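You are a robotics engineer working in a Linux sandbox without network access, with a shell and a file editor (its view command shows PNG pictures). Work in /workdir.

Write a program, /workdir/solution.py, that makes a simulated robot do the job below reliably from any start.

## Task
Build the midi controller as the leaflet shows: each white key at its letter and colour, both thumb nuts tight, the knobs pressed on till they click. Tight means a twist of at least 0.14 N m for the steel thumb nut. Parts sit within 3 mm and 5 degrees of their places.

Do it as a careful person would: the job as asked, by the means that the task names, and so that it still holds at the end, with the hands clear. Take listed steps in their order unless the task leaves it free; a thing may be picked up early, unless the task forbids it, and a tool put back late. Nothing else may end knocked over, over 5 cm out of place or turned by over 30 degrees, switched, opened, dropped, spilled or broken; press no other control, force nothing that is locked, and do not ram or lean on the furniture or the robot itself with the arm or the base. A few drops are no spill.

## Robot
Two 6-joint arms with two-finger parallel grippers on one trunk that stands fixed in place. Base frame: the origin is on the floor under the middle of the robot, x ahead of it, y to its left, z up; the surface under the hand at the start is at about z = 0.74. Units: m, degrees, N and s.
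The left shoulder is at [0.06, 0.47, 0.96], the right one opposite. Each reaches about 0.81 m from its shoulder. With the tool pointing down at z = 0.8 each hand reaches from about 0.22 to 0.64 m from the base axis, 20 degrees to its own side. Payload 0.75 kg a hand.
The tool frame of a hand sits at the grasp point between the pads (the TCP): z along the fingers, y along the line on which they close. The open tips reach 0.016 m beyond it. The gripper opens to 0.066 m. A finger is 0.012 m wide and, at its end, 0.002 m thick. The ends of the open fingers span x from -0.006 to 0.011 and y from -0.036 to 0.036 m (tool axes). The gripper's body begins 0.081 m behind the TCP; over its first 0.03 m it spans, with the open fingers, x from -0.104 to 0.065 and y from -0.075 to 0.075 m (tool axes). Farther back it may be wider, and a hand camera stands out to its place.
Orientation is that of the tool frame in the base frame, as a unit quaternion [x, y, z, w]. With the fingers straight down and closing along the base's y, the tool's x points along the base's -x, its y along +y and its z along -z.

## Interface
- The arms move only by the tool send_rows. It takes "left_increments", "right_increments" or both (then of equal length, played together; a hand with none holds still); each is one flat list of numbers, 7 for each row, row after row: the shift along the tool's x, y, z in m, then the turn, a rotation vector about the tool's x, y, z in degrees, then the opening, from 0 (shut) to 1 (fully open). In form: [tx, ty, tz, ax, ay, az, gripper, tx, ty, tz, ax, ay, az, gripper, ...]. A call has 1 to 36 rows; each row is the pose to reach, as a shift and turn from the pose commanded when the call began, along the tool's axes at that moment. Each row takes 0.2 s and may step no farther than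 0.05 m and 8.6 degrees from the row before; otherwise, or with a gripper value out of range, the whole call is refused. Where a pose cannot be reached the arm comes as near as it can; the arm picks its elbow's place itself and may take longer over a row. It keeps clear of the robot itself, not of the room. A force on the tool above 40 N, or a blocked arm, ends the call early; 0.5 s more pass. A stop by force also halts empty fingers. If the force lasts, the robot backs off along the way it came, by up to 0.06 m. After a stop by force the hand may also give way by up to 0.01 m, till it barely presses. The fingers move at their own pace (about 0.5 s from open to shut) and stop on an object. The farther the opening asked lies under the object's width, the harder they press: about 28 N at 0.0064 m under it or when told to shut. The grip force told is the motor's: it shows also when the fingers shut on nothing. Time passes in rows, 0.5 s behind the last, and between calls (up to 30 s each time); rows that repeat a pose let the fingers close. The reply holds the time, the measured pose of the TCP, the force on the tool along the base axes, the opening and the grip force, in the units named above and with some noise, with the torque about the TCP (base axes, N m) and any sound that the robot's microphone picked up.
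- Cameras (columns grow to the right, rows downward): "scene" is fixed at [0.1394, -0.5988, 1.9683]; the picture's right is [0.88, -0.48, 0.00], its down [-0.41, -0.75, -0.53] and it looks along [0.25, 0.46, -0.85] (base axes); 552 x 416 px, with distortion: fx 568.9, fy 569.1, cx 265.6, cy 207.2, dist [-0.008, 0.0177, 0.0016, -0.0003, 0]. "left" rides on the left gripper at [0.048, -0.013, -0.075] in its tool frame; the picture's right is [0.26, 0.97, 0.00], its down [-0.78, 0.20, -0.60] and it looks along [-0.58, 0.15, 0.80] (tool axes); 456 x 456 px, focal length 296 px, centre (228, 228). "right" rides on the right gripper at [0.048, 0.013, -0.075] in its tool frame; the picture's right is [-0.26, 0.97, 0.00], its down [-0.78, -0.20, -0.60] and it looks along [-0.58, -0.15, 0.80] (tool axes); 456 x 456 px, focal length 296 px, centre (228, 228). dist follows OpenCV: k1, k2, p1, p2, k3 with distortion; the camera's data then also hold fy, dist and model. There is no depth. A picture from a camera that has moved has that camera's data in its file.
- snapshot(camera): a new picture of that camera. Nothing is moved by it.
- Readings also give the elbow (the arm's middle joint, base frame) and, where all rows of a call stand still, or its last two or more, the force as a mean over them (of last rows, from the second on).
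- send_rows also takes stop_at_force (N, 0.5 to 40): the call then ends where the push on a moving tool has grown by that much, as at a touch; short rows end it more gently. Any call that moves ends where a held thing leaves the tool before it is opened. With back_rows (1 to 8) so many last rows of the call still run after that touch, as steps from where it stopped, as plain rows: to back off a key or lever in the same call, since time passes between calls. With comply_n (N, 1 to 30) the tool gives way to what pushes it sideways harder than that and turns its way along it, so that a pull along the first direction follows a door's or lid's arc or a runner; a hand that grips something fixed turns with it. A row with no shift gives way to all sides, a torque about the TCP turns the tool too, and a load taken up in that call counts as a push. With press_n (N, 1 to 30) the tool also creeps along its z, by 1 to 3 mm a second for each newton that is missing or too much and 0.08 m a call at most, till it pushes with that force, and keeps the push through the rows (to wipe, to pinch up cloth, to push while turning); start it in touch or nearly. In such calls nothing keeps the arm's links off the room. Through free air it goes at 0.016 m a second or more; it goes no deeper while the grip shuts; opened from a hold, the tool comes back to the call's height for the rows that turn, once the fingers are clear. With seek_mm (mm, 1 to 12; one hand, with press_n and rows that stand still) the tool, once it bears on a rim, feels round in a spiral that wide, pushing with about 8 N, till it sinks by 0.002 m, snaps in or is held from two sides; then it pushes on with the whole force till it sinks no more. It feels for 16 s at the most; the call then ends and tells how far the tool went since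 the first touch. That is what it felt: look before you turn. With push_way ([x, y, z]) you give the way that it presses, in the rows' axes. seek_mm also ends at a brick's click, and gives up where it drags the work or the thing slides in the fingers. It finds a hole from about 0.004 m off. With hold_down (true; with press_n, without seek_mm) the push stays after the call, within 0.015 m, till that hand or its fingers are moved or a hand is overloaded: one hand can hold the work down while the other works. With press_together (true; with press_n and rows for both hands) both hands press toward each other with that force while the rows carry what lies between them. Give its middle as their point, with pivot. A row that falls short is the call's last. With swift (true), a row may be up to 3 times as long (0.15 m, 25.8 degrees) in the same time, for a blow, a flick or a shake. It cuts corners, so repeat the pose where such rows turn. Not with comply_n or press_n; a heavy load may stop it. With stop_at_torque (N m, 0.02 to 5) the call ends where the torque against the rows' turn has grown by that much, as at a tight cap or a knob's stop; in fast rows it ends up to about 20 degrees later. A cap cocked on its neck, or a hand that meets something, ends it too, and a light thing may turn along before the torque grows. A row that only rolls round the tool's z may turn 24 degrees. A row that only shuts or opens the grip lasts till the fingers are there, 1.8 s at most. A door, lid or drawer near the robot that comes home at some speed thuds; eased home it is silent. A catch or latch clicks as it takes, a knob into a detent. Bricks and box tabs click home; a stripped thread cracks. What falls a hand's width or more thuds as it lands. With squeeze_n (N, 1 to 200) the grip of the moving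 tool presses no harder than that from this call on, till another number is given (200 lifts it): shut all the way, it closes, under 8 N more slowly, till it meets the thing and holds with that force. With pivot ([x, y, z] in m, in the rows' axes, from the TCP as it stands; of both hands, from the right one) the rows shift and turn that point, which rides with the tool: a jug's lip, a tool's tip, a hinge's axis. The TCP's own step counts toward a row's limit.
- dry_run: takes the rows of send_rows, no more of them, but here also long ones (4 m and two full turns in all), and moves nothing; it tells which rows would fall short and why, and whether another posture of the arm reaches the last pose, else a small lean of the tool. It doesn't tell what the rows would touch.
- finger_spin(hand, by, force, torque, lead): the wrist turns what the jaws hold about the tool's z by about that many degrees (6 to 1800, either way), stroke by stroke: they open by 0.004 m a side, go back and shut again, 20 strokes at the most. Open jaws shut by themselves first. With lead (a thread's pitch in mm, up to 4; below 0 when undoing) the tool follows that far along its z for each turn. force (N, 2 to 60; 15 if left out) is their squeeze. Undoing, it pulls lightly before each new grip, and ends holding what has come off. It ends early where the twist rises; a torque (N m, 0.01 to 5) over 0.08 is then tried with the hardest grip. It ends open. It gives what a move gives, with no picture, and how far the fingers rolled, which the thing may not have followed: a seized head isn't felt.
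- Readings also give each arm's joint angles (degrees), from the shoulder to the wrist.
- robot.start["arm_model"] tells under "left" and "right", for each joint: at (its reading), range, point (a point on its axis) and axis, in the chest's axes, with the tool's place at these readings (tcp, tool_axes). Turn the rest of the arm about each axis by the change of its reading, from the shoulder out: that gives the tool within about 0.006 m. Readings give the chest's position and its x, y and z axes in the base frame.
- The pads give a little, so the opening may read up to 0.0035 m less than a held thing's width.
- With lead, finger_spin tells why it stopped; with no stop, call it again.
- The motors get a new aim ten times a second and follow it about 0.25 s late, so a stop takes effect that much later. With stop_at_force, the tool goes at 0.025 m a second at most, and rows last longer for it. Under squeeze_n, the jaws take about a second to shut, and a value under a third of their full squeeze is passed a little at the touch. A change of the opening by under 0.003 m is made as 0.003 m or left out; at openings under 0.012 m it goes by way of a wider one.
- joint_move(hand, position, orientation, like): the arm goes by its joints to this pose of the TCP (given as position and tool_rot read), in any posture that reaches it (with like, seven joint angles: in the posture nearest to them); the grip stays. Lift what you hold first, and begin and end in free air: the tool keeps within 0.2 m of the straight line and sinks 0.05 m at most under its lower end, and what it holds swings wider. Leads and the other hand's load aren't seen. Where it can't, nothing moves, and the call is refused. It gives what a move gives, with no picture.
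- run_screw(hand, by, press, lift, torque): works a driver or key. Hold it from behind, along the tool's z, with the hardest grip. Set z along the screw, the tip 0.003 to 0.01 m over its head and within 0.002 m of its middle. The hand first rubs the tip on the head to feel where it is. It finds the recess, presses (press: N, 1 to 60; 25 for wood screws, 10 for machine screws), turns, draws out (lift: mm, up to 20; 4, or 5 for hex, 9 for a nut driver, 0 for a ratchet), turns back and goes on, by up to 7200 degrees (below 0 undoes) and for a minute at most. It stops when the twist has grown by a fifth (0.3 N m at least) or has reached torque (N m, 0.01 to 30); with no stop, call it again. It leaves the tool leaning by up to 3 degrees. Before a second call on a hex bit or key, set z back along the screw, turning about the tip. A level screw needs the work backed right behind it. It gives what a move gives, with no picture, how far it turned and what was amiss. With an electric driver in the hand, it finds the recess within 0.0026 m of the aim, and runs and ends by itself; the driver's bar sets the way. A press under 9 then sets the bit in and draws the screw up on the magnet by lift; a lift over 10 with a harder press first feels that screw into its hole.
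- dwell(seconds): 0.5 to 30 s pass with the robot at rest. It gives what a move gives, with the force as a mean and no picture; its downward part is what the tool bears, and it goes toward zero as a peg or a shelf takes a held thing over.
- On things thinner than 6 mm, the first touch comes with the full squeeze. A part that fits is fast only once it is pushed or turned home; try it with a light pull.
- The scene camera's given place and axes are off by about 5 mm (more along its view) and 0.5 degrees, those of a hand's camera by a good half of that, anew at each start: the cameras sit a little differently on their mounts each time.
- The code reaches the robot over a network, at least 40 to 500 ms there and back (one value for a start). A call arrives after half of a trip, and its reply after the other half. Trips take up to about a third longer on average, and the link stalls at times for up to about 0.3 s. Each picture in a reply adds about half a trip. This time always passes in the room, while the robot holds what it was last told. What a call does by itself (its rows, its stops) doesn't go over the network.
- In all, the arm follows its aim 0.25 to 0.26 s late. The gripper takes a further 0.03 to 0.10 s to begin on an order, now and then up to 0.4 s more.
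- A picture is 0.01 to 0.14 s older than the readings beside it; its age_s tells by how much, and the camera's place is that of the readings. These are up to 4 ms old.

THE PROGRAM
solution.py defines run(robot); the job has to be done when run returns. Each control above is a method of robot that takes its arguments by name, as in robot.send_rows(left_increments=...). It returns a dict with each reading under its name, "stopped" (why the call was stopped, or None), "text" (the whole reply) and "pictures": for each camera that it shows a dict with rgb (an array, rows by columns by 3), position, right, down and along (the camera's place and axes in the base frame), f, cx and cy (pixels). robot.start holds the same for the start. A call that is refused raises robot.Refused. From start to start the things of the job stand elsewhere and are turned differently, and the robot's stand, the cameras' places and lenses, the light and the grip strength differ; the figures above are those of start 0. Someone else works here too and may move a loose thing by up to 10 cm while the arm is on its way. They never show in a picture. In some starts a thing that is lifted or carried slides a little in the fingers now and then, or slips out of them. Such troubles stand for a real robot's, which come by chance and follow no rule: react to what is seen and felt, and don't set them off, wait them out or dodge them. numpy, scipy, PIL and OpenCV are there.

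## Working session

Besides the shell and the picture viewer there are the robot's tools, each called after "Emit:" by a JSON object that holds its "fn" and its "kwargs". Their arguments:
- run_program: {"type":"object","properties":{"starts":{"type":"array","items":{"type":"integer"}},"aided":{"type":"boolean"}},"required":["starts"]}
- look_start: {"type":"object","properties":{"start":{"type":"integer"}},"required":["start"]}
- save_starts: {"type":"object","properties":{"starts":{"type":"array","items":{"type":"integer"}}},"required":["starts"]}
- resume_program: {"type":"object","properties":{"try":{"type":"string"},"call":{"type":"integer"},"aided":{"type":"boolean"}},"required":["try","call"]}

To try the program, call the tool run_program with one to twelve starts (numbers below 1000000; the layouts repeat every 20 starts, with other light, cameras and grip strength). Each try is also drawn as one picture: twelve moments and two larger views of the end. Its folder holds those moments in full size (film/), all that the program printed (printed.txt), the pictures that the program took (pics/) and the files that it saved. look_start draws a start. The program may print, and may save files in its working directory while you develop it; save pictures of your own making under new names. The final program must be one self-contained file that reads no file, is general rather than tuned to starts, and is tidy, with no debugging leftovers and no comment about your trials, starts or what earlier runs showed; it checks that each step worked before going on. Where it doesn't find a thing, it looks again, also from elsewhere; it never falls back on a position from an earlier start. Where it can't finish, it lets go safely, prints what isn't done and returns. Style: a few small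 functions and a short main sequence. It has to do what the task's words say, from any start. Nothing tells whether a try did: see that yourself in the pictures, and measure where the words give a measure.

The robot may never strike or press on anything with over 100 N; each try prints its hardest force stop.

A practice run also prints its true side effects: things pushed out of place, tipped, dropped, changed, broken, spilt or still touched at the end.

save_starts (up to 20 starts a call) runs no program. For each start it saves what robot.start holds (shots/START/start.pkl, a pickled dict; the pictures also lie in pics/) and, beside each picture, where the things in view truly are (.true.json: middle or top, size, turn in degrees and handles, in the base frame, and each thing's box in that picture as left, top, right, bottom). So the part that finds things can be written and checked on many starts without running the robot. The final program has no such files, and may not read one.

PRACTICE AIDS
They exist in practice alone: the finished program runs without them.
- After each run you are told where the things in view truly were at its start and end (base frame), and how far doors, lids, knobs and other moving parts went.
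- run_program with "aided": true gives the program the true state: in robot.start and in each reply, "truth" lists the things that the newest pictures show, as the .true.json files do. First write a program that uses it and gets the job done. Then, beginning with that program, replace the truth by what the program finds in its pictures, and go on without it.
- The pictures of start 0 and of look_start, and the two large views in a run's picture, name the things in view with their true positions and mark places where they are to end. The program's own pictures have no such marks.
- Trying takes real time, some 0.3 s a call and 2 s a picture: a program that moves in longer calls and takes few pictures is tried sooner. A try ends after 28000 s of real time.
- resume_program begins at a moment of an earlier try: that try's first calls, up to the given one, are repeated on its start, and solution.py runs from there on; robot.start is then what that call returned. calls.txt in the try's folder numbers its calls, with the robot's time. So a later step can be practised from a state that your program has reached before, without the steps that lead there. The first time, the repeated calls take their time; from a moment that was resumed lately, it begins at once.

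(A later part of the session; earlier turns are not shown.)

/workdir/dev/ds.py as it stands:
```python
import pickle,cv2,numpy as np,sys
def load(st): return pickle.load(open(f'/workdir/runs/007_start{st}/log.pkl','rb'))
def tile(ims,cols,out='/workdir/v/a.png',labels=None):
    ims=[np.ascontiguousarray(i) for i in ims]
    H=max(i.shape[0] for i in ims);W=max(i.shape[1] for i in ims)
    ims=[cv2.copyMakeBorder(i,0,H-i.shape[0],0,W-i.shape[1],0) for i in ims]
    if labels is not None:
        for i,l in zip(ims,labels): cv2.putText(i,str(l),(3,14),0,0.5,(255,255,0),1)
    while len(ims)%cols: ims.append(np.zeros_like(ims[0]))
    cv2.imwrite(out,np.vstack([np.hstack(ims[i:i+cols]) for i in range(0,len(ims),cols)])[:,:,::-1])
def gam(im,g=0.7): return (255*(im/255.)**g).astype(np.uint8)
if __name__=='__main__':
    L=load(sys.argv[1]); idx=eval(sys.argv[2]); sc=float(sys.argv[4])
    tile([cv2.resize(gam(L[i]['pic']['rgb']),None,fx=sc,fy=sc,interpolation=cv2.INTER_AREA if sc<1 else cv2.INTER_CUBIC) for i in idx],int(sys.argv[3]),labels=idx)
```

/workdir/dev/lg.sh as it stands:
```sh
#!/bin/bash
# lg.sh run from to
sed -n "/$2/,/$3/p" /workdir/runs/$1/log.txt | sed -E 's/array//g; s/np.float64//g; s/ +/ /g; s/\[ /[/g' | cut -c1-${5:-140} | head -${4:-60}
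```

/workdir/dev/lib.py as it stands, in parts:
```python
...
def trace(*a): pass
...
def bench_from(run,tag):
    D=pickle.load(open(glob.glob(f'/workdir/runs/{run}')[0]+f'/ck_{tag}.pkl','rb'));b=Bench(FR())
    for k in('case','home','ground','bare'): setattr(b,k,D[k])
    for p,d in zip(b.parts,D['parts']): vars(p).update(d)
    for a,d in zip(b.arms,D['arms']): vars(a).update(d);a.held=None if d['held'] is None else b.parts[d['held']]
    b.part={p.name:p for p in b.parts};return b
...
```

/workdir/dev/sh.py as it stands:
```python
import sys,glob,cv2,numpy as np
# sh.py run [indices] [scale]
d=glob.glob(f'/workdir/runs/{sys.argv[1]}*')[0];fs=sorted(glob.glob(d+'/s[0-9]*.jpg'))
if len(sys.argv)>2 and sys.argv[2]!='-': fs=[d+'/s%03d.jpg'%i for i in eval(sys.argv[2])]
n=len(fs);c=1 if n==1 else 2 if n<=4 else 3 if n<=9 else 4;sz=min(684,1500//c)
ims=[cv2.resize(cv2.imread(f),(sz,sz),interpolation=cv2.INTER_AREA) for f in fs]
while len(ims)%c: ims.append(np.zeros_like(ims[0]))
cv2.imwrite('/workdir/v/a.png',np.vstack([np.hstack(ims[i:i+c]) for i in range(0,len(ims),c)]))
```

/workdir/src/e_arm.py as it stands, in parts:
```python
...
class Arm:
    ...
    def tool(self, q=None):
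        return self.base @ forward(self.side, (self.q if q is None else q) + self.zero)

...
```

```bash
cd /workdir && dev/lg.sh 024_start3 "STROKE" "CHECKPOINT end" 150 200
```

```text
STROKE right 19 [0. -0. -1.] [29.86 53.15 49.98 3.43 79.4 -158.98] [29.86 53.15 49.98 3.43 79.4 21.02]
 case 0.79 333 [0.33 1.09 -1.57 -0.08 -0.26 -0.09]
 at [-1.01 0. 10.28]
 stroke 0 19.6 [[0.05, 0.07, 0.09, 0.1, 0.11, 0.07], [-0.33, -0.24, -0.47, -0.39, -0.28, -0.45]] [0.79 -1.02 10.16] [0.2 0.3 0.5]
 at [-0.09 -0.77 9.96]
 stroke 1 18.5 [[0.12, 0.1, 0.11, 0.09, 0.1, 0.07], [-0.67, -0.3, -0.49, -0.45, -0.44, -0.5]] [0.81 -1.5 9.48] [-4.2 -2.1 0.9]
 case 0.73 192 [-0.08 -1.31 0.21 -0.08 0.12 0.16]
 nut 0.96 [-0.04 0.08 3.79]
 shot 12 turn 1
 at [1.26 -0.4 8.9 ]
 stroke 2 18.5 [[0.05, 0.05, 0.06, 0.08, 0.06, 0.1], [-0.41, -0.58, -0.59, -0.6, -0.34, -0.36]] [0.94 -0.95 8.66] [2.6 0.6 0.8]
 at [0.29 -0.61 9.33]
 stroke 3 18.5 [[0.06, 0.11, 0.12, 0.07, 0.07, 0.04], [-0.7, -0.42, -0.69, -0.62, -0.76, -0.42]] [1.16 -1.11 8.78] [6.1 2.6 2.5]
 case 0.72 182 [-0.17 -0.8 -0.26 0.09 -0.1 -0.45]
 nut 0.91 [0.01 0.14 3.07]
 shot 13 turn 3
 at [0.86 0.24 8.08]
 stroke 4 18.5 [[0.11, 0.12, 0.05, 0.09, 0.06, 0.1], [-0.76, -0.44, -0.35, -0.45, -0.34, -0.36]] [1.34 -0.5 8.61] [3.2 1.6 0.3]
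 at [-0.54 0.32 9.25]
 stroke 5 18.5 [[0.07, 0.08, 0.09, 0.11, 0.09, 0.05], [-0.48, -0.31, -0.66, -0.7, -0.57, -0.45]] [1.72 -1.63 8.75] [0.6 -0.2 0.8]
 case 0.72 189 [-0.15 -1.73 0.26 -0.11 0.03 -0.35]
 nut 0.9 [0.06 0.14 2.15]
 shot 14 turn 5
 at [1.27 0.52 7.56]
 stroke 6 18.5 [[0.07, 0.1, 0.11, 0.08, 0.07, 0.13], [-0.44, -0.66, -0.41, -0.75, -0.71, -0.75]] [1.93 -0.98 7.63] [2.2 1.2 0.6]
 at [1.3 0.44 9.28]
 stroke 7 18.5 [[0.06, 0.09, 0.07, 0.1, 0.14, 0.14], [-0.4, -0.26, -0.54, -0.66, -0.88, -0.86]] [1.98 -1.39 9.11] [-5.5 -2.9 0. ]
 case 0.72 187 [1.11 -1.13 -0.21 0. -0.08 -0.46]
 nut 0.9 [0.15 0.15 1.35]
 shot 15 turn 7
 at [-0.1 0.1 9.23]
 stroke 8 18.5 [[0.07, 0.07, 0.08, 0.04, 0.1, 0.09], [-0.46, -0.54, -0.14, -0.65, -0.36, -0.55]] [1.27 -1.5 9.02] [-3.2 -1.5 0.4]
 at [0.89 -0.39 10.16]
 stroke 9 18.5 [[0.09, 0.12, 0.13, 0.06, 0.11, 0.11], [-0.54, -0.38, -0.42, -0.68, -0.53, -0.59]] [1.3 -1.35 9.57] [-0.5 -0.7 2.1]
 case 0.71 185 [-0.22 -0.81 0.23 0.21 0.05 -0.38]
 nut 0.84 [-0.33 0.13 0.44]
 shot 16 turn 9
 at [0.64 -0.47 7.71]
 stroke 10 18.5 [[0.08, 0.09, 0.13, 0.13, 0.08, 0.12], [-0.41, -0.28, -0.58, -0.47, -0.47, -0.57]] [1.38 -0.76 8.45] [2. 0.5 0. ]
 at [0.67 -0.54 10.33]
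 stroke 11 18.5 [[0.12, 0.07, 0.12, 0.15, 0.1, 0.09], [-0.37, -0.28, -0.59, -0.29, -0.63, -0.62]] [1.44 -1.48 9.92] [-3.1 -2.4 0. ]
 case 0.73 197 [-0.11 -1.3 -0.26 -0.01 0.01 -0.22]
 nut 0.83 [-0.32 0.24 -0.18]
 shot 17 turn 11
 at [1.04 0.35 8.6 ]
 stroke 12 15.5 [[0.09, 0.07, 0.13, 0.46, 0.26, -0.08], [-0.46, -0.66, -0.42, -1.12, -0.78, -0.33]] [1.26 -4.86 9.02] [-4. -3.2 3.8]
 at [0.41 -0.64 9.86]
 SAID 363 ['stopped in row 6 (right hand): the held thing left the tool; the commanded pose is now the measured one']
MISHAP stopped in row 6 (right hand): the held thing left the tool; the commanded pose is now the measured one
spot right thumb nut 0.78 (([712.28, -187.37, 751.32]), ([-0.13, -0.99, -0.01]))
STROKE right 19 [0. -0. -1.] [29.42 51.14 54.17 3.33 77.01 -157.61] [29.42 51.14 54.17 3.33 77.01 22.39]
 case 0.78 352 [3.36 -3.71 0.41 -0.08 -0.21 0.54]
 at [1.21 0.04 8.37]
 SAID 382 ['stopped in row 6 (right hand): the held thing left the tool; the commanded pose is now the measured one']
MISHAP stopped in row 6 (right hand): the held thing left the tool; the commanded pose is now the measured one
STUCK the right thumb nut would not go in
CHECKPOINT stuck right thumb nut 382 cpu 74
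MOVE orange knob right (0, 0, 5) 35 0 None t 686.9
 part orange knob 0.95 0.95 52 [0.04 1.69 -0.16 0.04 -0.46 -0. ]
 shot 18 fetch orange knob
settle 1 [0.44 -0.2 0.11 0.45 -0.2 0.14]
 grip 17.9 [0.68 -0.78 1.08 0.39 -0.04 0.05]
 held 0.98 22 [-0.83 -0.09 -0.47 0. -0.36 0.01] w 17.8
 case 0.55 83 [4.21 0.66 0.19 0.16 0.49 2.63]
 miss [-5.26 -4.61 21.75]
 shot 19 hover orange knob
settle 1 [0.14 0.42 0.98]
 held 0.97 22 [-0.02 -0.07 0.04 -0.01 -0.14 0.01] w 17.8
 case 0.47 59 [0.51 -0.76 -0.61 0.03 0.04 -0.01]
 case 0.48 59 [0.55 -0.68 -0.65 0.01 0.03 -0.02]
 shot 20 LOST orange knob
 case 0.89 539 [-0.12 -0.33 -0.35 -0.06 -0.02 0.26]
 held 0.97 21 [0.01 -0. -0.05 -0.03 -0.07 0.01] w 17.8
 case 0.56 76 [0.2 0.23 0.21 0.18 0.05 -0.09]
 miss [-1.3 -1.29 26.07]
 shot 21 hover orange knob
settle 3 [-0.17 0.36 0.19]
 held 0.97 21 [-0.03 -0.03 0.04 -0.02 -0. 0.01] w 17.8
 case 0.48 61 [0.66 -1.32 -1.01 -0.1 0.03 -0.13]
 case 0.48 61 [0.66 -1.38 -1. -0.09 0.02 -0.12]
 shot 22 LOST orange knob
 case 0.89 549 [-0.05 -0.26 -0.26 -0.17 -0.04 0.08]
 held 0.97 21 [-0.01 -0.01 -0.01 -0.03 -0.02 0.01] w 17.8
 case 0.58 77 [0.11 0.1 0.24 0.15 0.02 -0.07]
 miss [-1.15 -0.16 26.98]
 shot 23 hover orange knob
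settle 3 [-0.2 0.65 0.46]
 held 0.97 21 [-0.02 -0.02 0.05 -0.03 0.02 0.01] w 17.8
 case 0.46 58 [1.25 -1.88 -0.57 -0.07 0.03 -0.29]
 case 0.47 59 [1.22 -1.85 -0.54 -0.08 0.04 -0.31]
 shot 24 LOST orange knob
 case 0.89 539 [-0.16 -0.52 -0.24 -0.17 -0.03 0.11]
 held 0.97 21 [0.01 0.01 -0.05 -0.03 0.01 0.01] w 17.8
 case 0.56 76 [0.12 0.48 0.23 0.2 0.07 -0.12]
 miss [0.77 0.02 25.19]
 shot 25 hover orange knob
settle 1 [0.01 0.44 0.28]
 held 0.97 21 [-0.04 -0.01 0.08 -0.03 -0.06 0.01] w 17.8
 case 0.49 63 [0.54 -0.67 -0.37 -0.03 -0.06 -0.08]
 case 0.49 63 [0.55 -0.67 -0.37 -0.03 -0.06 -0.08]
 shot 26 LOST orange knob
 case 0.89 532 [0.08 -0.13 -0.11 -0.19 -0.08 0.09]
 held 0.97 21 [0.04 0.01 -0.08 -0.03 0.05 0.01] w 17.8
 case 0.58 79 [-0.07 0.67 0.14 0.16 0.02 -0.07]
 miss [-1.49 -1.02 25.53]
 shot 27 hover orange knob
settle 2 [0.27 -0.28 0.4 ]
 held 0.97 21 [-0.03 -0.01 0.03 -0.03 -0.02 0.01] w 17.8
 case 0.45 56 [-0.01 -0.84 -0.42 -0.08 0.04 -0.23]
 case 0.44 55 [0.02 -0.97 -0.44 -0.05 0.03 -0.19]
 shot 28 LOST orange knob
 case 0.89 531 [-0.19 -0.74 -0. -0.15 -0.04 0.09]
 held 0.97 21 [0.04 0.02 -0.08 -0.03 0.05 0.01] w 17.8
 case 0.56 77 [0.21 0.4 0.03 0.18 0.06 -0.07]
 miss [-0.07 -0.77 25.11]
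 shot 29 hover orange knob
settle 4 [0.48 -0.34 0.9 ]
 held 0.97 21 [-0.05 -0.02 0.08 -0.03 -0.02 0.01] w 17.8
 case 0.46 58 [0.61 -1.33 -0.95 -0.16 0.06 -0.28]
 case 0.47 59 [0.71 -1.47 -1.02 -0.13 0.04 -0.21]
 shot 30 LOST orange knob
 case 0.89 538 [-0.31 -0.45 -0.27 -0.19 -0.04 0.08]
MISHAP the orange knob does not go down
 held 0.97 20 [0.18 -0.02 -0.33 0. -1.72 0. ] w 17.7
settle 0 [-0.9 -1.36 -1.77 -0.93 -1.43 -1.75]
 part orange knob 0.88 0.88 48 [-2.12 -0.94 -0.13 -0.43 -0.85 0. ]
 shot 31 down orange knob
MOVE orange knob right (0, 0, 5) 35 0 None t 811.0
 part orange knob 0.9 0.9 49 [0.25 0.24 0.21 -0.32 -0.82 0. ]
 shot 32 fetch orange knob
settle 0 [0.73 -0.01 -0.3 0.66 -0.14 -0.42]
 grip 17.7 [-0.07 -0.74 0.33 0.14 0.01 -0.07]
 held 0.97 21 [-1.15 -0.03 0.14 -0.01 -0.37 0.01] w 17.7
 case 0.56 81 [0.33 0.36 0.13 0.2 0.09 -0.07]
 miss [-2.52 -1.36 20.88]
 shot 33 hover orange knob
settle 2 [0.28 0.05 -0.39]
 held 0.97 20 [-0.1 -0.01 0.37 0.01 -1.31 -0. ] w 17.7
 case 0.46 58 [0.57 -1.04 -0.41 -0.08 -0.02 -0.26]
 case 0.46 58 [0.57 -1.04 -0.41 -0.08 -0.02 -0.26]
 shot 34 LOST orange knob
 case 0.89 529 [-0.22 -0. 0.07 -0.2 -0.1 0.08]
 held 0.96 20 [-0.13 -0.04 0.22 0. -0.36 0. ] w 17.7
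 case 0.56 75 [0.07 0.34 -0.14 0.13 0.07 -0.14]
 miss [-0.87 3.69 25.9 ]
 shot 35 hover orange knob
settle 3 [0.34 -0.52 0.33]
 held 0.97 21 [-0.05 -0.03 0.11 -0.01 -0.06 0.01] w 17.7
 case 0.51 66 [0.74 -1.57 -0.55 -0.01 0. -0.18]
 case 0.51 66 [0.74 -1.57 -0.55 -0.01 0. -0.18]
```

```bash
cd /workdir && dev/lg.sh 024_start11 "STROKE" "CHECKPOINT end" 125 170 | grep -v "^ shot\|^ at" 
```

```text
STROKE left 19 [-0. -0. -1.] [33.75 55.07 46.48 -0.93 78.54 153.17] [33.75 55.07 46.48 -0.93 78.54 -26.83]
 case 0.83 232 [0.28 -0.96 -1.2 -0.1 -0.26 -0.11]
 stroke 0 18.4 [[0.09, 0.06, 0.06, 0.11, 0.08, 0.05], [0.5, 0.41, 0.17, 0.34, 0.14, 0.42]] [-0.84 -1.34 8.99] [5.2 -2.9 1.5]
 stroke 1 18.4 [[0.09, 0.1, 0.09, 0.07, 0.09, 0.08], [0.4, 0.71, 0.43, 0.47, 0.49, 0.39]] [-2.56 -0.71 8.8 ] [5.7 -4. 3.3]
 case 0.78 125 [0.74 1.2 0.12 0.05 -0.04 -0.21]
 nut 0.86 [0.15 -0.34 4.43]
 stroke 2 18.4 [[0.07, 0.05, 0.1, 0.06, 0.09, 0.1], [0.47, 0.33, 0.4, 0.55, 0.67, 0.67]] [-0.28 -1.67 8.34] [8. -6.2 3.1]
 stroke 3 18.4 [[0.08, 0.13, 0.09, 0.07, 0.07, 0.11], [0.6, 0.53, 0.57, 0.75, 0.39, 0.24]] [-3.01 -0.32 11.25] [-0.2 1.8 2.3]
 case 0.78 130 [0.81 0.84 0.01 -0.04 0.05 -0.47]
 nut 0.95 [0.24 -0.24 3.84]
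 stroke 4 18.4 [[0.08, 0.1, 0.08, 0.07, 0.03, 0.06], [0.57, 0.38, 0.44, 0.24, 0.01, 0.37]] [-0.89 -0.77 9.47] [-0.9 1.4 1.2]
 stroke 5 18.4 [[0.07, 0.1, 0.11, 0.07, 0.04, 0.05], [0.74, 0.56, 0.43, 0.44, 0.1, 0.4]] [-1.68 -0.65 10.37] [-1.6 1.6 0.1]
 case 0.77 126 [0.48 0.77 -0.17 0.07 -0.02 -0.11]
 nut 0.93 [0.1 -0.15 3.39]
 stroke 6 18.4 [[0.09, 0.05, 0.08, 0.06, 0.09, 0.11], [0.35, 0.3, 0.49, 0.36, 0.22, 0.46]] [-1.16 -0.28 10.1 ] [6. -5. 2.5]
 stroke 7 18.4 [[0.09, 0.06, 0.06, 0.06, 0.08, 0.08], [0.4, 0.32, 0.17, 0.25, 0.6, 0.4]] [-0.93 0.02 11.69] [0.8 -0.7 -0.1]
 case 0.78 127 [0.74 0.85 -0.13 -0.02 0.01 -0.13]
 nut 0.86 [0.1 -0.19 2.53]
 stroke 8 18.4 [[0.11, 0.09, 0.07, 0.11, 0.09, 0.07], [0.71, 0.51, 0.52, 0.42, 0.24, 0.34]] [-1.45 -0.26 10.59] [-2. 0.9 0.5]
 stroke 9 18.4 [[0.06, 0.05, 0.06, 0.1, 0.06, 0.11], [0.51, 0.42, 0.43, 0.27, 0.33, 0.62]] [-0.07 0.47 10.09] [2.3 -1.9 -0.2]
 case 0.8 131 [0.78 0.54 0.17 -0.02 0. -0.25]
 nut 0.8 [0.23 -0.17 1.56]
 stroke 10 18.4 [[0.08, 0.09, 0.09, 0.07, 0.05, 0.05], [0.53, 0.24, 0.44, 0.3, 0.41, 0.5]] [-0.64 -1.71 7.97] [4.3 -2.9 0.5]
 stroke 11 18.4 [[0.08, 0.14, 0.08, 0.06, 0.06, 0.14], [0.48, 0.44, 0.47, 0.46, 0.36, 0.33]] [-3.18 -1.86 11.08] [-3. 2.5 4.8]
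 case 0.78 131 [0.17 1.19 -0.02 -0.01 0.02 -0.03]
 nut 0.9 [0.27 -0.19 0.78]
 SAID 451 ['stopped in row 6 (left hand): the held thing left the tool; the commanded pose is now the measured one']
MISHAP stopped in row 6 (left hand): the held thing left the tool; the commanded pose is now the measured one
spot left thumb nut 0.58 (([714.76, 222.89, 750.65]), ([0.22, -0.97, -0.05]))
STROKE left 19 [-0. -0. -1.] [33.16 55.9 45.09 -1.01 78.89 151.29] [33.16 55.9 45.09 -1.01 78.89 -28.71]
 case 0.2 62 [-1.22 1.1 -1.11 0. -0.11 -2.84]
 case 0.8 237 [6.32 0.37 -0.05 -0.12 0.1 -3.37]
 SAID 466 ['stopped in row 6 (left hand): the held thing left the tool; the commanded pose is now the measured one']
MISHAP stopped in row 6 (left hand): the held thing left the tool; the commanded pose is now the measured one
STUCK the left thumb nut would not go in
CHECKPOINT stuck left thumb nut 466 cpu 70
MOVE right thumb nut right (0, 0, 5) 25 0 None t 220.8
 part right thumb nut 0.8 0.8 55 [1.3 -0.69 -0.43 0.33 -0.22 -0. ]
settle 1 [0.44 0.93 0.07 0.4 0.9 0.06]
 grip 19.4 [-0.22 0.62 0.43 0.12 -0.19 -0.15]
 held 0.83 35 [-0.55 -0.11 0.3 0. -0.59 0. ] w 19.2
 case 0.71 210 [-0.52 0.72 2.66 -0.05 -0.06 0.61]
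 miss [-2.34 -2.45 20.89]
settle 1 [-0.24 0.3 0.2 ]
 held 0.8 35 [-0.12 -0.06 0.28 0. -0.02 0. ] w 19.2
 case 0.64 136 [-0.05 0.18 -0.92 0.05 -0.1 0.06]
 miss [0.13 -0.24 0.54]
 sink [-0.12 -0.28 0.81] [1.1 -0.5 2.8]
 sink [1.1 0.93 4.72] [1.2 2. 3. ]
 held 0.8 35 [-0.1 -0.02 0.16 -0.01 -0.14 0. ] w 19.2
 end [1.21 0.68 3.91] drop 2.7999999999999545
 case 0.74 274 [-0.1 -0.15 1.2 0.03 0.2 -0.03]
 seated True 0.91 62 [-0.23 -0.06 2.79]
CHECKPOINT right thumb nut 494 cpu 70
STROKE right 12 [-0.56 -0.1 -0.82] [30.35 61.97 39.32 34.8 67.54 -81.56] [50.15 57.4 48.27 -35.24 59.61 72.17]
 case 0.82 564 [1.48 0.72 -2.54 -0.08 -0.39 0.14]
 stroke 0 18.4 [[0.09, 0.0, 0.08, 0.09], [-0.3, -0.33, -0.11, 0.38]] [-0.6 -4.24 4.47] [-6.4 -8.3 0.5]
 stroke 1 19.2 [[0.13, 0.04, 0.04, 0.07], [-1.33, -0.4, 0.43, -0.24]] [-0.63 -3.94 8.04] [-9.5 -9.8 2.3]
 case 0.61 165 [0.1 0.35 -0.36 0.2 0.01 0.02]
 nut 0.67 [-0.05 -0.35 4.58]
 stroke 2 18.4 [[0.07, 0.04, 0.06, 0.03], [-0.55, -1.28, -0.07, -0.04]] [0.14 -2.7 7.68] [-8.3 -10. 2.2]
 stroke 3 19.7 [[0.14, 0.03, 0.04, 0.06], [-1.19, -0.25, -0.2, -0.42]] [-0.02 -2.45 8.64] [-9.1 -10.7 2.7]
 case 0.64 170 [-0.39 0.5 -0.37 0.05 -0.04 0.47]
 nut 0.69 [-0.04 -0.42 3.91]
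 stroke 4 18.4 [[0.1, 0.05, 0.08, 0.11], [-0.24, -0.93, -0.29, -0.37]] [1.52 -2.13 6.26] [-5.9 -9.3 0.4]
 stroke 5 19.8 [[0.07, 0.02, 0.04, 0.04], [-0.68, -0.7, -0.23, -0.39]] [1.1 -1.07 8.97] [-9.2 -10.2 3.7]
 case 0.63 162 [0.43 -0.3 -0.3 0.01 0.03 0.14]
 nut 0.72 [-0.03 -0.37 3.46]
 stroke 6 18.4 [[0.13, 0.05, 0.07, 0.05], [0.03, -0.1, -0.12, -0.29]] [1.37 -2.18 6.8 ] [-7. -8.4 1.5]
 stroke 7 19.7 [[0.11, 0.02, 0.03, 0.09], [0.02, -0.3, -0.46, -0.57]] [1.98 -1.6 9.1 ] [-8.2 -10.6 2.8]
 case 0.66 166 [-0.6 -0.53 0.22 -0.04 0.02 -0.13]
 nut 0.72 [0.01 -0.35 2.91]
 stroke 8 18.5 [[0.1, 0.04, 0.04, 0.05], [-0.37, -0.04, 0.16, -0.19]] [1.14 -2.6 6.34] [-7.2 -9.2 0. ]
 stroke 9 19.7 [[0.08, 0.01, 0.06, 0.06], [0.14, 0.12, -0.21, -0.19]] [1.28 0.16 12.96] [-7.3 -8.8 5.3]
 case 0.61 164 [0.42 -0.17 -0.18 -0.01 0.01 0.06]
 nut 0.69 [-0.01 -0.42 2.45]
 stroke 10 18.4 [[0.11, 0.02, 0.1, 0.01], [-0.84, -0.45, 0.5, -0.11]] [1.47 -3.24 6.13] [-9.3 -10.4 3.3]
 stroke 11 19.7 [[0.08, 0.07, 0.06, 0.02], [-0.29, -1.23, -0.27, -0.23]] [1.84 -1.58 9.13] [-8.8 -10.6 4. ]
 case 0.66 168 [-0.43 -0.41 0.28 0.02 -0.02 -0.18]
 nut 0.72 [-0.01 -0.42 1.92]
 stroke 12 18.4 [[0.09, 0.05, 0.04, 0.06], [-1.04, -0.41, 0.02, -0.26]] [1.23 -1.43 7.57] [-9.9 -11.3 3.1]
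```

```bash
cd /workdir && python3 dev/sh.py 024_start3 "[12,17,19,20]"
```

```text
(no output)
```

View /workdir/v/a.png

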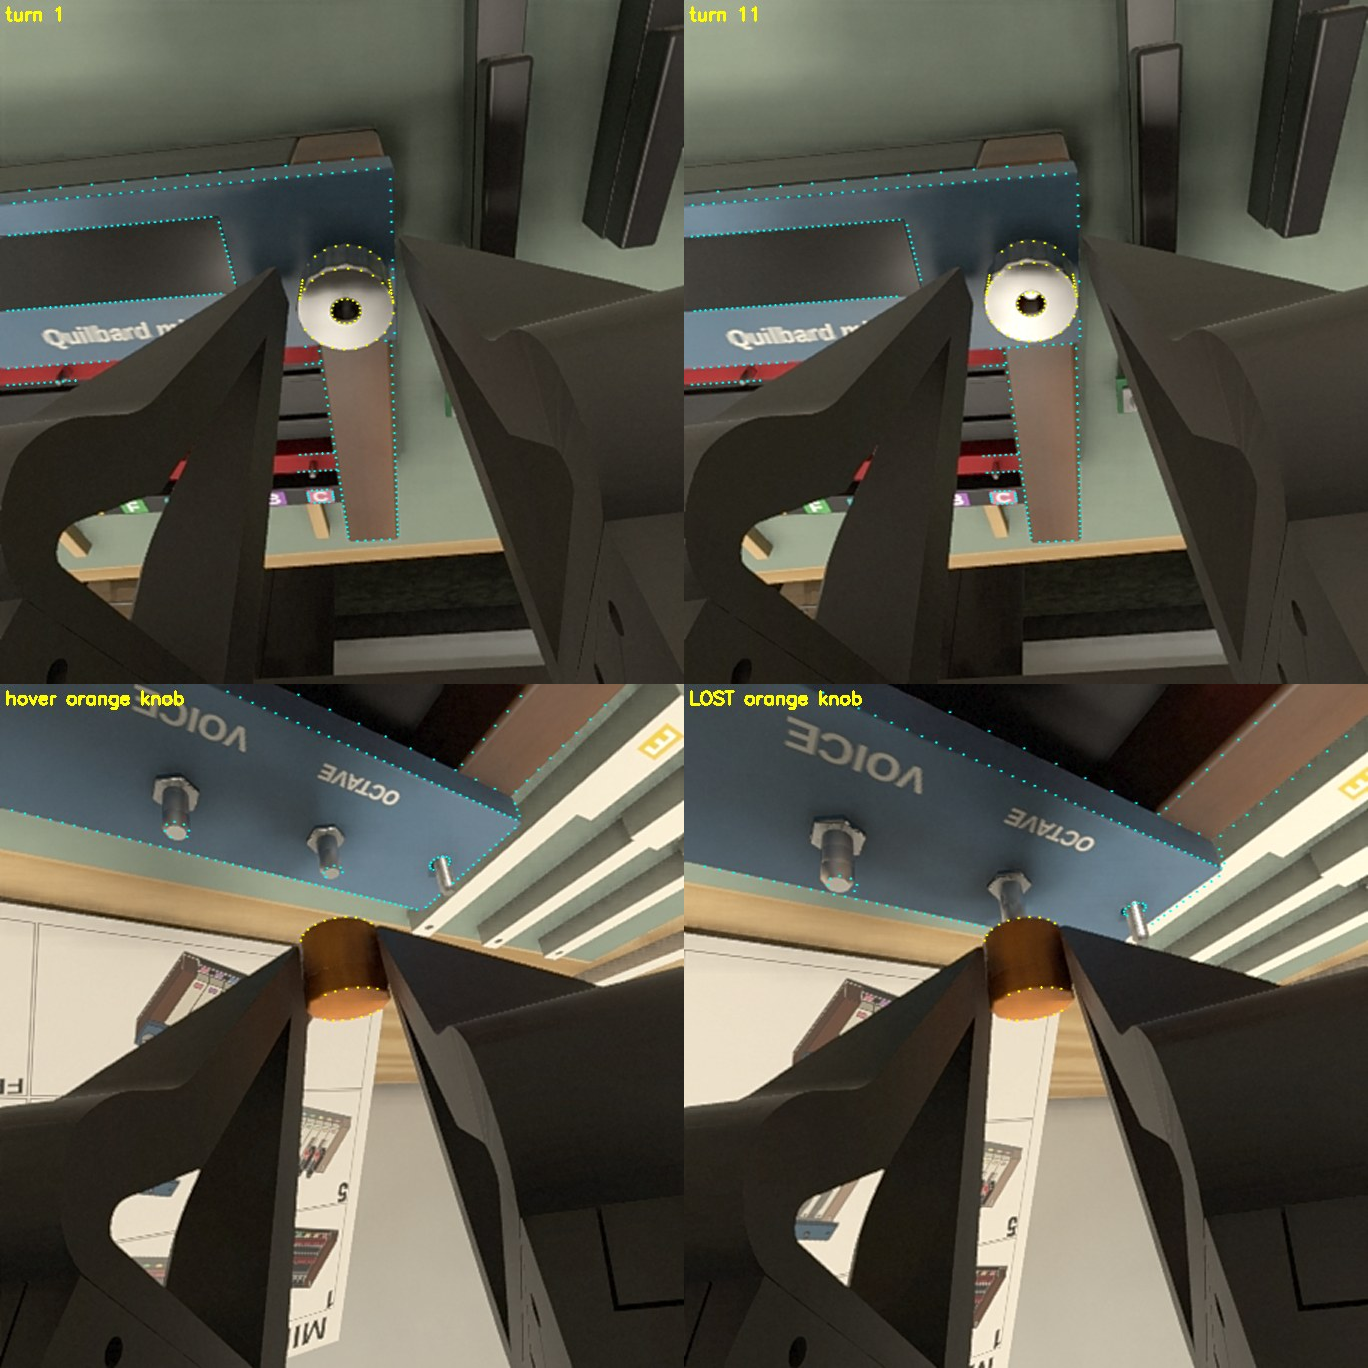

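```bash
cd /workdir && grep -n "left the tool" runs/0*/log.txt | grep SAID | cut -c1-150; cat dev/lib.py; dev/lg.sh 024_start11 "stroke 12 18.4 ..0.09, 0.05" "CHECKPOINT end" 45 170 | grep -v "^ shot\|^ at"
```

```text
runs/024_start1/log.txt:67:  SAID 145 ['stopped in row 11 (right hand): the held thing left the tool; the commanded pose is now the measured one']
runs/024_start11/log.txt:214:  SAID 451 ['stopped in row 6 (left hand): the held thing left the tool; the commanded pose is now the measured one']
runs/024_start11/log.txt:221:  SAID 466 ['stopped in row 6 (left hand): the held thing left the tool; the commanded pose is now the measured one']
runs/024_start11/log.txt:321:  SAID 691 ['stopped in row 6 (right hand): the held thing left the tool; the commanded pose is now the measured one']
runs/024_start11/log.txt:327:  SAID 705 ['stopped in row 6 (right hand): the held thing left the tool; the commanded pose is now the measured one']
runs/024_start3/log.txt:89:  SAID 161 ['stopped in row 5 (right hand): the held thing left the tool; the commanded pose is now the measured one']
runs/024_start3/log.txt:164:  SAID 363 ['stopped in row 6 (right hand): the held thing left the tool; the commanded pose is now the measured one']
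runs/024_start3/log.txt:170:  SAID 382 ['stopped in row 6 (right hand): the held thing left the tool; the commanded pose is now the measured one']
runs/024_start5/log.txt:391:  SAID 622 ['stopped in row 5 (left hand): the held thing left the tool; the commanded pose is now the measured one']
import glob,pickle,sys,os,time
for _f in sorted(glob.glob('/workdir/src/*.py')):
    if os.path.basename(_f)<os.environ.get('UPTO','z'): exec(compile(open(_f).read(),_f,'exec'))
from ds import load,tile,gam
np.set_printoptions(suppress=True,precision=2,linewidth=170)
def given(p): return pose(Rotation.from_matrix(np.array([p['right'],p['down'],p['along']]).T).as_matrix(),np.array(p['position'])*1000)
def nominal_mount(side):
    s={'left':-1,'right':1}[side]
    return shift(48.2,12.75*s,-74.6)@turn('z',-90+14.85*s)@turn('x',36.68)@turn('z',180)
def draw(view,items,sc=2,others=(),mask=False):
    im=cv2.resize(gam(view.rgb.astype(np.uint8)),None,fx=sc,fy=sc,interpolation=cv2.INTER_CUBIC)
    if mask:
        m=cv2.resize(view.covered.astype(np.uint8),None,fx=sc,fy=sc); cv2.drawContours(im,cv2.findContours(m,cv2.RETR_LIST,cv2.CHAIN_APPROX_NONE)[0],-1,(255,0,255),1)
    for k,(shape,T) in enumerate(items):
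        rows=view.edges(shape,T,others)
        if not len(rows): continue
        uv,n,_=view.project(rows,T)
        for p in (uv+0.5)*sc-0.5: cv2.circle(im,tuple((p*16).round().astype(int)),12,[(0,255,255),(255,255,0),(255,0,255),(0,255,0)][k%4],-1,cv2.LINE_AA,4)
    return im
def bundle(make,P,free,obs,iters=3,prior=3.0,bloom=True,verbose=True,reaches=(4,2)):
    """obs: list of dict(view,T,others,spread[,prior]); refines geometry P[free] with per-view poses eliminated."""
    P=dict(P);P0=dict(P)
    for it in range(iters):
        S=make(P);Sd=[]
        for k in free:
            Q=dict(P);Q[k]+=1e-3;Sd.append(make(Q))
        n=len(free)+1;H=np.zeros((n,n));g=np.zeros(n);E=[];sh=[]
        for o in obs:
            v=o['view'];sp=o.get('spread',[10,10,10,3,3,3]);f=fit(v,S,o['T'],o.get('prior',o['T']),sp,o.get('others',()),reaches=reaches);o['T']=f.T;o['fit']=f
            if not f.count: continue
            eye=apply(inv(f.T),v.camera[:3,3]);allr=S.outline(eye)
            rows,found,normal,w=f.found
            idx=np.array([np.argmin(norm(allr[:,:6]-r[:6])) for r in rows])
            uv,nn,m=v.project(allr[idx],f.T);e=((found-uv)*normal).sum(1);J=np.einsum('ni,nij->nj',normal,m)
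            G=np.zeros((len(e),n))
            for j,sd in enumerate(Sd):
                a=sd.outline(eye)
                if len(a)==len(allr): G[:,j]=((v.project(a[idx],f.T)[0]-uv)*normal).sum(1)/1e-3
            if bloom:
                c=v.colours(np.stack([found+1.5*normal,found-1.5*normal],1)).mean(2);G[:,-1]=(c[:,1]-c[:,0])/(c.sum(1)+20)*2
            A=np.linalg.inv(J.T@(J*w[:,None])+np.diag(1/np.array(sp,float)**2));B=J.T@(G*w[:,None])
            H+=G.T@(G*w[:,None])-B.T@A@B;g+=G.T@(w*e)-B.T@A@(J.T@(w*e)-gap(o.get('prior',f.T),f.T)/np.array(sp,float)**2);E.append(np.sqrt((w*e*e).sum()/w.sum()));sh.append(f.share)
        H+=np.eye(n)/prior**2;g[:-1]-=np.array([P[k]-P0[k] for k in free])/prior**2
        d=np.linalg.solve(H,g)
        for k,x in zip(free,d): P[k]+=x
    sd=np.sqrt(np.diag(np.linalg.inv(H)))
    if verbose: print('rms',np.mean(E).round(3),'share',np.mean(sh).round(3),'bloom',d[-1].round(2),' '.join(f'{k}={P[k]:.2f}'+(f'({s:.1f})' if s>0.1 else '') for k,s in zip(free,sd)))
    return P
_L={}
def dsview(st,i,margin=4):
    if 'cal' not in _L: _L['cal']=pickle.load(open('/workdir/dev/cal.pkl','rb'))
    if st not in _L: _L[st]=load(st)
    c=_L['cal'][st,i];e=_L[st][i]
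    v=View(e['pic']['rgb'],c['cam'],finger_mask(c['mount'],e['read'][e['side']+'_gripper_width']*1000,margin));v.cal=c;v.truth=e['truth'];return v
def plan_view(v,T,xr,yr,res,grid=10):
    """picture of plane z=0 of T; x to the right, y up"""
    X,Y=np.meshgrid(np.arange(xr[0],xr[1],res),np.arange(yr[1],yr[0],-res))
    uv=pixel(apply(inv(v.camera)@T,np.dstack([X,Y,0*X]))).astype(np.float32)
    im=gam(np.clip(cv2.remap(v.rgb,uv,None,cv2.INTER_CUBIC),0,255))
    for x in np.arange(np.ceil(xr[0]/grid)*grid,xr[1],grid):
        u=int((x-xr[0])/res);im[-5:,u]=(0,255,255);cv2.putText(im,'%d'%x,(u-8,im.shape[0]-7),0,0.3,(0,255,255))
    for y in np.arange(np.ceil(yr[0]/grid)*grid,yr[1],grid):
        u=min(int((yr[1]-y)/res),len(im)-1);im[u,:5]=(0,255,255);cv2.putText(im,'%d'%y,(6,u+3),0,0.3,(0,255,255))
    return im
class _A: pass
def unpack(d):
    if d['rgb'].ndim<3: d=d|dict(rgb=cv2.imdecode(d['rgb'],1))
    v=View(d['rgb'],d['camera'],np.unpackbits(d['covered'])[:456*456].reshape(456,456)>0);v.q=d['q'];v.tool=d['tool'];v.arm=_A();v.arm.mat_colour=d['mat'];v.arm.side=d['side'];v.arm.mount=d['mount'];return v
PAL=dict(mat=(90,120,90),grey=(20,20,20),wood=(200,170,110),cheek=(130,70,40),felt=(230,0,0),blue=(60,110,220),orange=(255,140,0),green=(0,220,0),white=(255,255,255))
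def planpic(m):
    im=np.full(m['mat'].shape+(3,),(70,0,70),np.uint8)
    for k,c in PAL.items(): im[m[k]]=c
    return np.ascontiguousarray(im[::-1,::-1])
def log(*a): pass
def shot(*a): pass
def save(*a): pass
def trace(*a): pass
class FR:
    def __init__(s): s.start=pickle.load(open('/workdir/shots/0/start.pkl','rb'))
def bench_from(run,tag):
    D=pickle.load(open(glob.glob(f'/workdir/runs/{run}')[0]+f'/ck_{tag}.pkl','rb'));b=Bench(FR())
    for k in('case','home','ground','bare'): setattr(b,k,D[k])
    for p,d in zip(b.parts,D['parts']): vars(p).update(d)
    for a,d in zip(b.arms,D['arms']): vars(a).update(d);a.held=None if d['held'] is None else b.parts[d['held']]
    b.part={p.name:p for p in b.parts};return b
def pic_view(b,run,name,opening=66):
    import json
    f=glob.glob(f'/workdir/runs/{run}')[0]+'/pics/'+name;j=json.load(open(f+'.json'));a=b.arms['right' in name]
    q=inverse(a.side,pose(at=-a.camera_bias)@camera_pose(j)@inv(a.nominal_mount))
    v=View(cv2.imread(f+'.png')[...,::-1],a.tool(q)@a.mount,finger_mask(a.mount,opening,6));v.q,v.tool,v.arm=q,a.tool(q),a;return v
def rectify(v,T,z,x0,x1,y0,y1,s=6):
    X,Y=np.meshgrid(np.arange(x0,x1,1/s),np.arange(y1,y0,-1/s));uv=pixel(apply(inv(v.camera)@T,np.dstack([X,Y,X*0+z]))).astype(np.float32)
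    im=cv2.remap(v.rgb,uv,None,cv2.INTER_CUBIC);return (255*(np.clip(im,0,255)/255)**0.6).astype(np.uint8)
 stroke 12 18.4 [[0.09, 0.05, 0.04, 0.06], [-1.04, -0.41, 0.02, -0.26]] [1.23 -1.43 7.57] [-9.9 -11.3 3.1]
 stroke 13 18.6 [[0.1, 0.05, 0.08, 0.07], [-0.39, -0.28, -0.32, -0.27]] [1.4 2.21 12.51] [-6.3 -8.6 4.8]
 case 0.64 170 [0.51 0.01 0.03 0.01 0.01 0.21]
 nut 0.65 [-0.02 -0.45 1.48]
 stroke 14 19.8 [[0.08, 0.08, 0.05, 0.07], [-0.66, -0.81, -0.29, -0.49]] [1.3 -1.51 7.14] [-5.2 -7.2 0.5]
 stroke 15 18.4 [[0.1, 0.01, 0.04, 0.06], [-0.27, -0.4, 0.11, -0.07]] [1.32 -1.1 9.68] [-6.7 -9.3 3. ]
 case 0.63 166 [0.09 -0.07 0.06 -0.02 -0.01 0.02]
 nut 0.63 [0. -0.39 0.99]
 stroke 16 19.7 [[0.06, 0.06, 0.06, 0.05], [-0.31, 0.14, -0.29, -0.65]] [2.76 -2.44 6.16] [-9.7 -11.6 2.5]
 stroke 17 18.5 [[0.05, 0.06, 0.05, 0.08], [-0.81, -1.13, 0.09, 0.01]] [3.93 -1.98 5.47] [-8.5 -11.4 2.2]
 case 0.62 160 [-1.32 -1.56 0.01 -0. -0. -0.78]
 nut 0.78 [0.04 -0.43 0.41]
 stroke 18 19.7 [[0.07, 0.05, 0.08, 0.08], [-0.36, -0.7, -1.08, -0.02]] [1.54 -2.33 5.8 ] [-5.3 -9. 0. ]
 stroke 19 19.8 [[0.12, 0.09, 0.37, 0.3], [-1.09, -1.03, -1.12, -0.66]] [1.7 1.33 11.19] [-4.4 -7.7 3.3]
 case 0.62 160 [0.46 -0.47 -0.05 0.01 0.04 0.16]
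 nut 0.67 [0.01 -0.43 0.07]
 SAID 691 ['stopped in row 6 (right hand): the held thing left the tool; the commanded pose is now the measured one']
MISHAP stopped in row 6 (right hand): the held thing left the tool; the commanded pose is now the measured one
spot right thumb nut 0.69 (([766.4 , -63.05, 740.3 ]), ([0.01, 0.03, 1. ]))
STROKE right 11 [-0.42 0. -0.91] [33.83 59.99 40.45 22.09 64.97 -64.84] [47.22 61.25 37.92 -23. 67.14 61.51]
 case 0.75 480 [5.58 0.33 0.43 -0.18 0.14 2.49]
 SAID 705 ['stopped in row 6 (right hand): the held thing left the tool; the commanded pose is now the measured one']
MISHAP stopped in row 6 (right hand): the held thing left the tool; the commanded pose is now the measured one
STUCK the right thumb nut would not go in
CHECKPOINT stuck right thumb nut 705 cpu 80
CHECKPOINT end 705 cpu 80
```

```bash
cd /workdir && cat > dev/t1.py <<'E'
from lib import *
for run,n,side in (('024_start1',145,'right'),('024_start3',161,'right'),('024_start5',622,'left')):
    T=pickle.load(open(f'/workdir/runs/{run}/trace.pkl','rb'));b=bench_from(run,'end');a=b.arms[side=='right']
    print(run,b.case[:3,3])
    for t in T:
        if n-9<=t['n']<=n+1 and t['side']==side: print(t['n'],t['call'],t['t'],a.tool(t['q'])[:3,3].round(),round(t['w'],1),t['g'])
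E
cd dev && python3 t1.py; cd ..; sed -n 60,75p runs/024_start1/log.txt | cut -c1-150; tail -30 runs/024_start1/printed.txt
```

```text
024_start1 [496.25  44.56 747.41]
136 send_rows 273.2 [ 439. -253.  860.] 65.9 0.0
137 send_rows 274.6 [ 450. -245.  837.] 65.9 0.0
138 snapshot None [ 450. -245.  838.] 65.9 0.0
139 send_rows 276.4 [ 454. -228.  804.] 27.0 0.0
140 joint_move 277.2 [ 452. -225.  801.] 27.0 0.3
141 joint_move 278.0 [ 453. -229.  789.] 27.0 0.0
142 joint_move 278.9 [ 454. -229.  774.] 27.0 0.0
143 send_rows 280.3 [ 454. -228.  774.] 18.8 32.0
144 send_rows 281.9 [ 454. -229.  807.] 18.8 31.6
145 send_rows 285.3 [475.   1. 852.] 0.0 25.1
146 send_rows 286.7 [476.   2. 893.] 0.0 25.2
024_start3 [485.27 -88.51 749.13]
152 snapshot None [534. -91. 870.] 66.0 0.1
153 send_rows 273.0 [ 388. -155.  857.] 66.0 0.1
154 send_rows 276.8 [ 321. -237.  830.] 66.0 0.0
155 snapshot None [ 321. -237.  830.] 66.0 0.0
156 send_rows 278.4 [ 335. -254.  802.] 27.0 0.0
157 joint_move 279.2 [ 332. -250.  797.] 27.0 0.1
158 joint_move 280.0 [ 335. -254.  786.] 27.0 0.1
159 joint_move 280.9 [ 335. -253.  770.] 27.0 0.0
160 send_rows 282.7 [ 336. -252.  771.] 19.6 33.4
161 send_rows 284.9 [ 337. -252.  806.] 0.0 25.1
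162 send_rows 286.3 [ 338. -250.  841.] 0.0 25.8
024_start5 [476.75  45.99 749.76]
614 send_rows 866.2 [389. 167. 936.] 65.9 0.1
615 send_rows 868.8 [361.  35. 854.] 65.9 0.1
616 snapshot None [362.  35. 854.] 65.9 0.1
617 send_rows 870.4 [364.  41. 814.] 17.0 0.1
618 joint_move 871.2 [359.  38. 811.] 17.0 0.0
619 joint_move 872.0 [365.  42. 799.] 17.0 0.1
620 joint_move 872.8 [366.  42. 783.] 17.0 0.0
621 send_rows 874.2 [366.  42. 782.] 10.0 22.0
622 send_rows 876.4 [365.  44. 815.] 0.0 16.8
623 send_rows 877.8 [366.  42. 856.] 0.0 16.7
  drawn [-34.76   6.29   0.26  -0.08   0.02   2.96]
CHECKPOINT drawn 133 cpu 60
MOVE contact strip right (20, 0, 1.3) -30 1 None t 227.8
  part contact strip 0.86 0.86 263 [-0.95 -0.12  0.67  0.37 -0.03 -0.11]
  shot 1 fetch contact strip
settle 0 [-0.5  -0.62 -1.13 -0.5  -0.72 -1.11]
  grip 18.8 [ 0.1  -0.42 -0.55 -0.04  0.16 -0.5 ]
  SAID 145 ['stopped in row 11 (right hand): the held thing left the tool; the commanded pose is now the measured one']
MISHAP stopped in row 11 (right hand): the held thing left the tool; the commanded pose is now the measured one
spot contact strip 0.4 (([487.01, -92.14, 757.75]), ([-0.,  0., -1.]))
spot control rail 0.79 (([373.56,  38.6 , 757.34]), ([0., 0., 1.]))
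spot contact strip 0.0 None
spot C key 0.97 (([577.03, 298.75, 748.15]), ([-0.  ,  0.06,  1.  ]))
spot D key 0.94 (([410.87, 249.37, 748.71]), ([ 0., -0.,  1.]))
spot E key 0.91 (([575.72, 195.92, 748.27]), ([-0.  , -0.02,  1.  ]))
spot F key 0.94 (([401.73, 468.3 , 739.67]), ([ 0.  , -0.01,  1.  ]))
STUCK the contact strip is not to be found
STUCK there is no way to bring the F key to its place
STUCK the G key would not go in
['C ', 'D ', 'E '] 622
```

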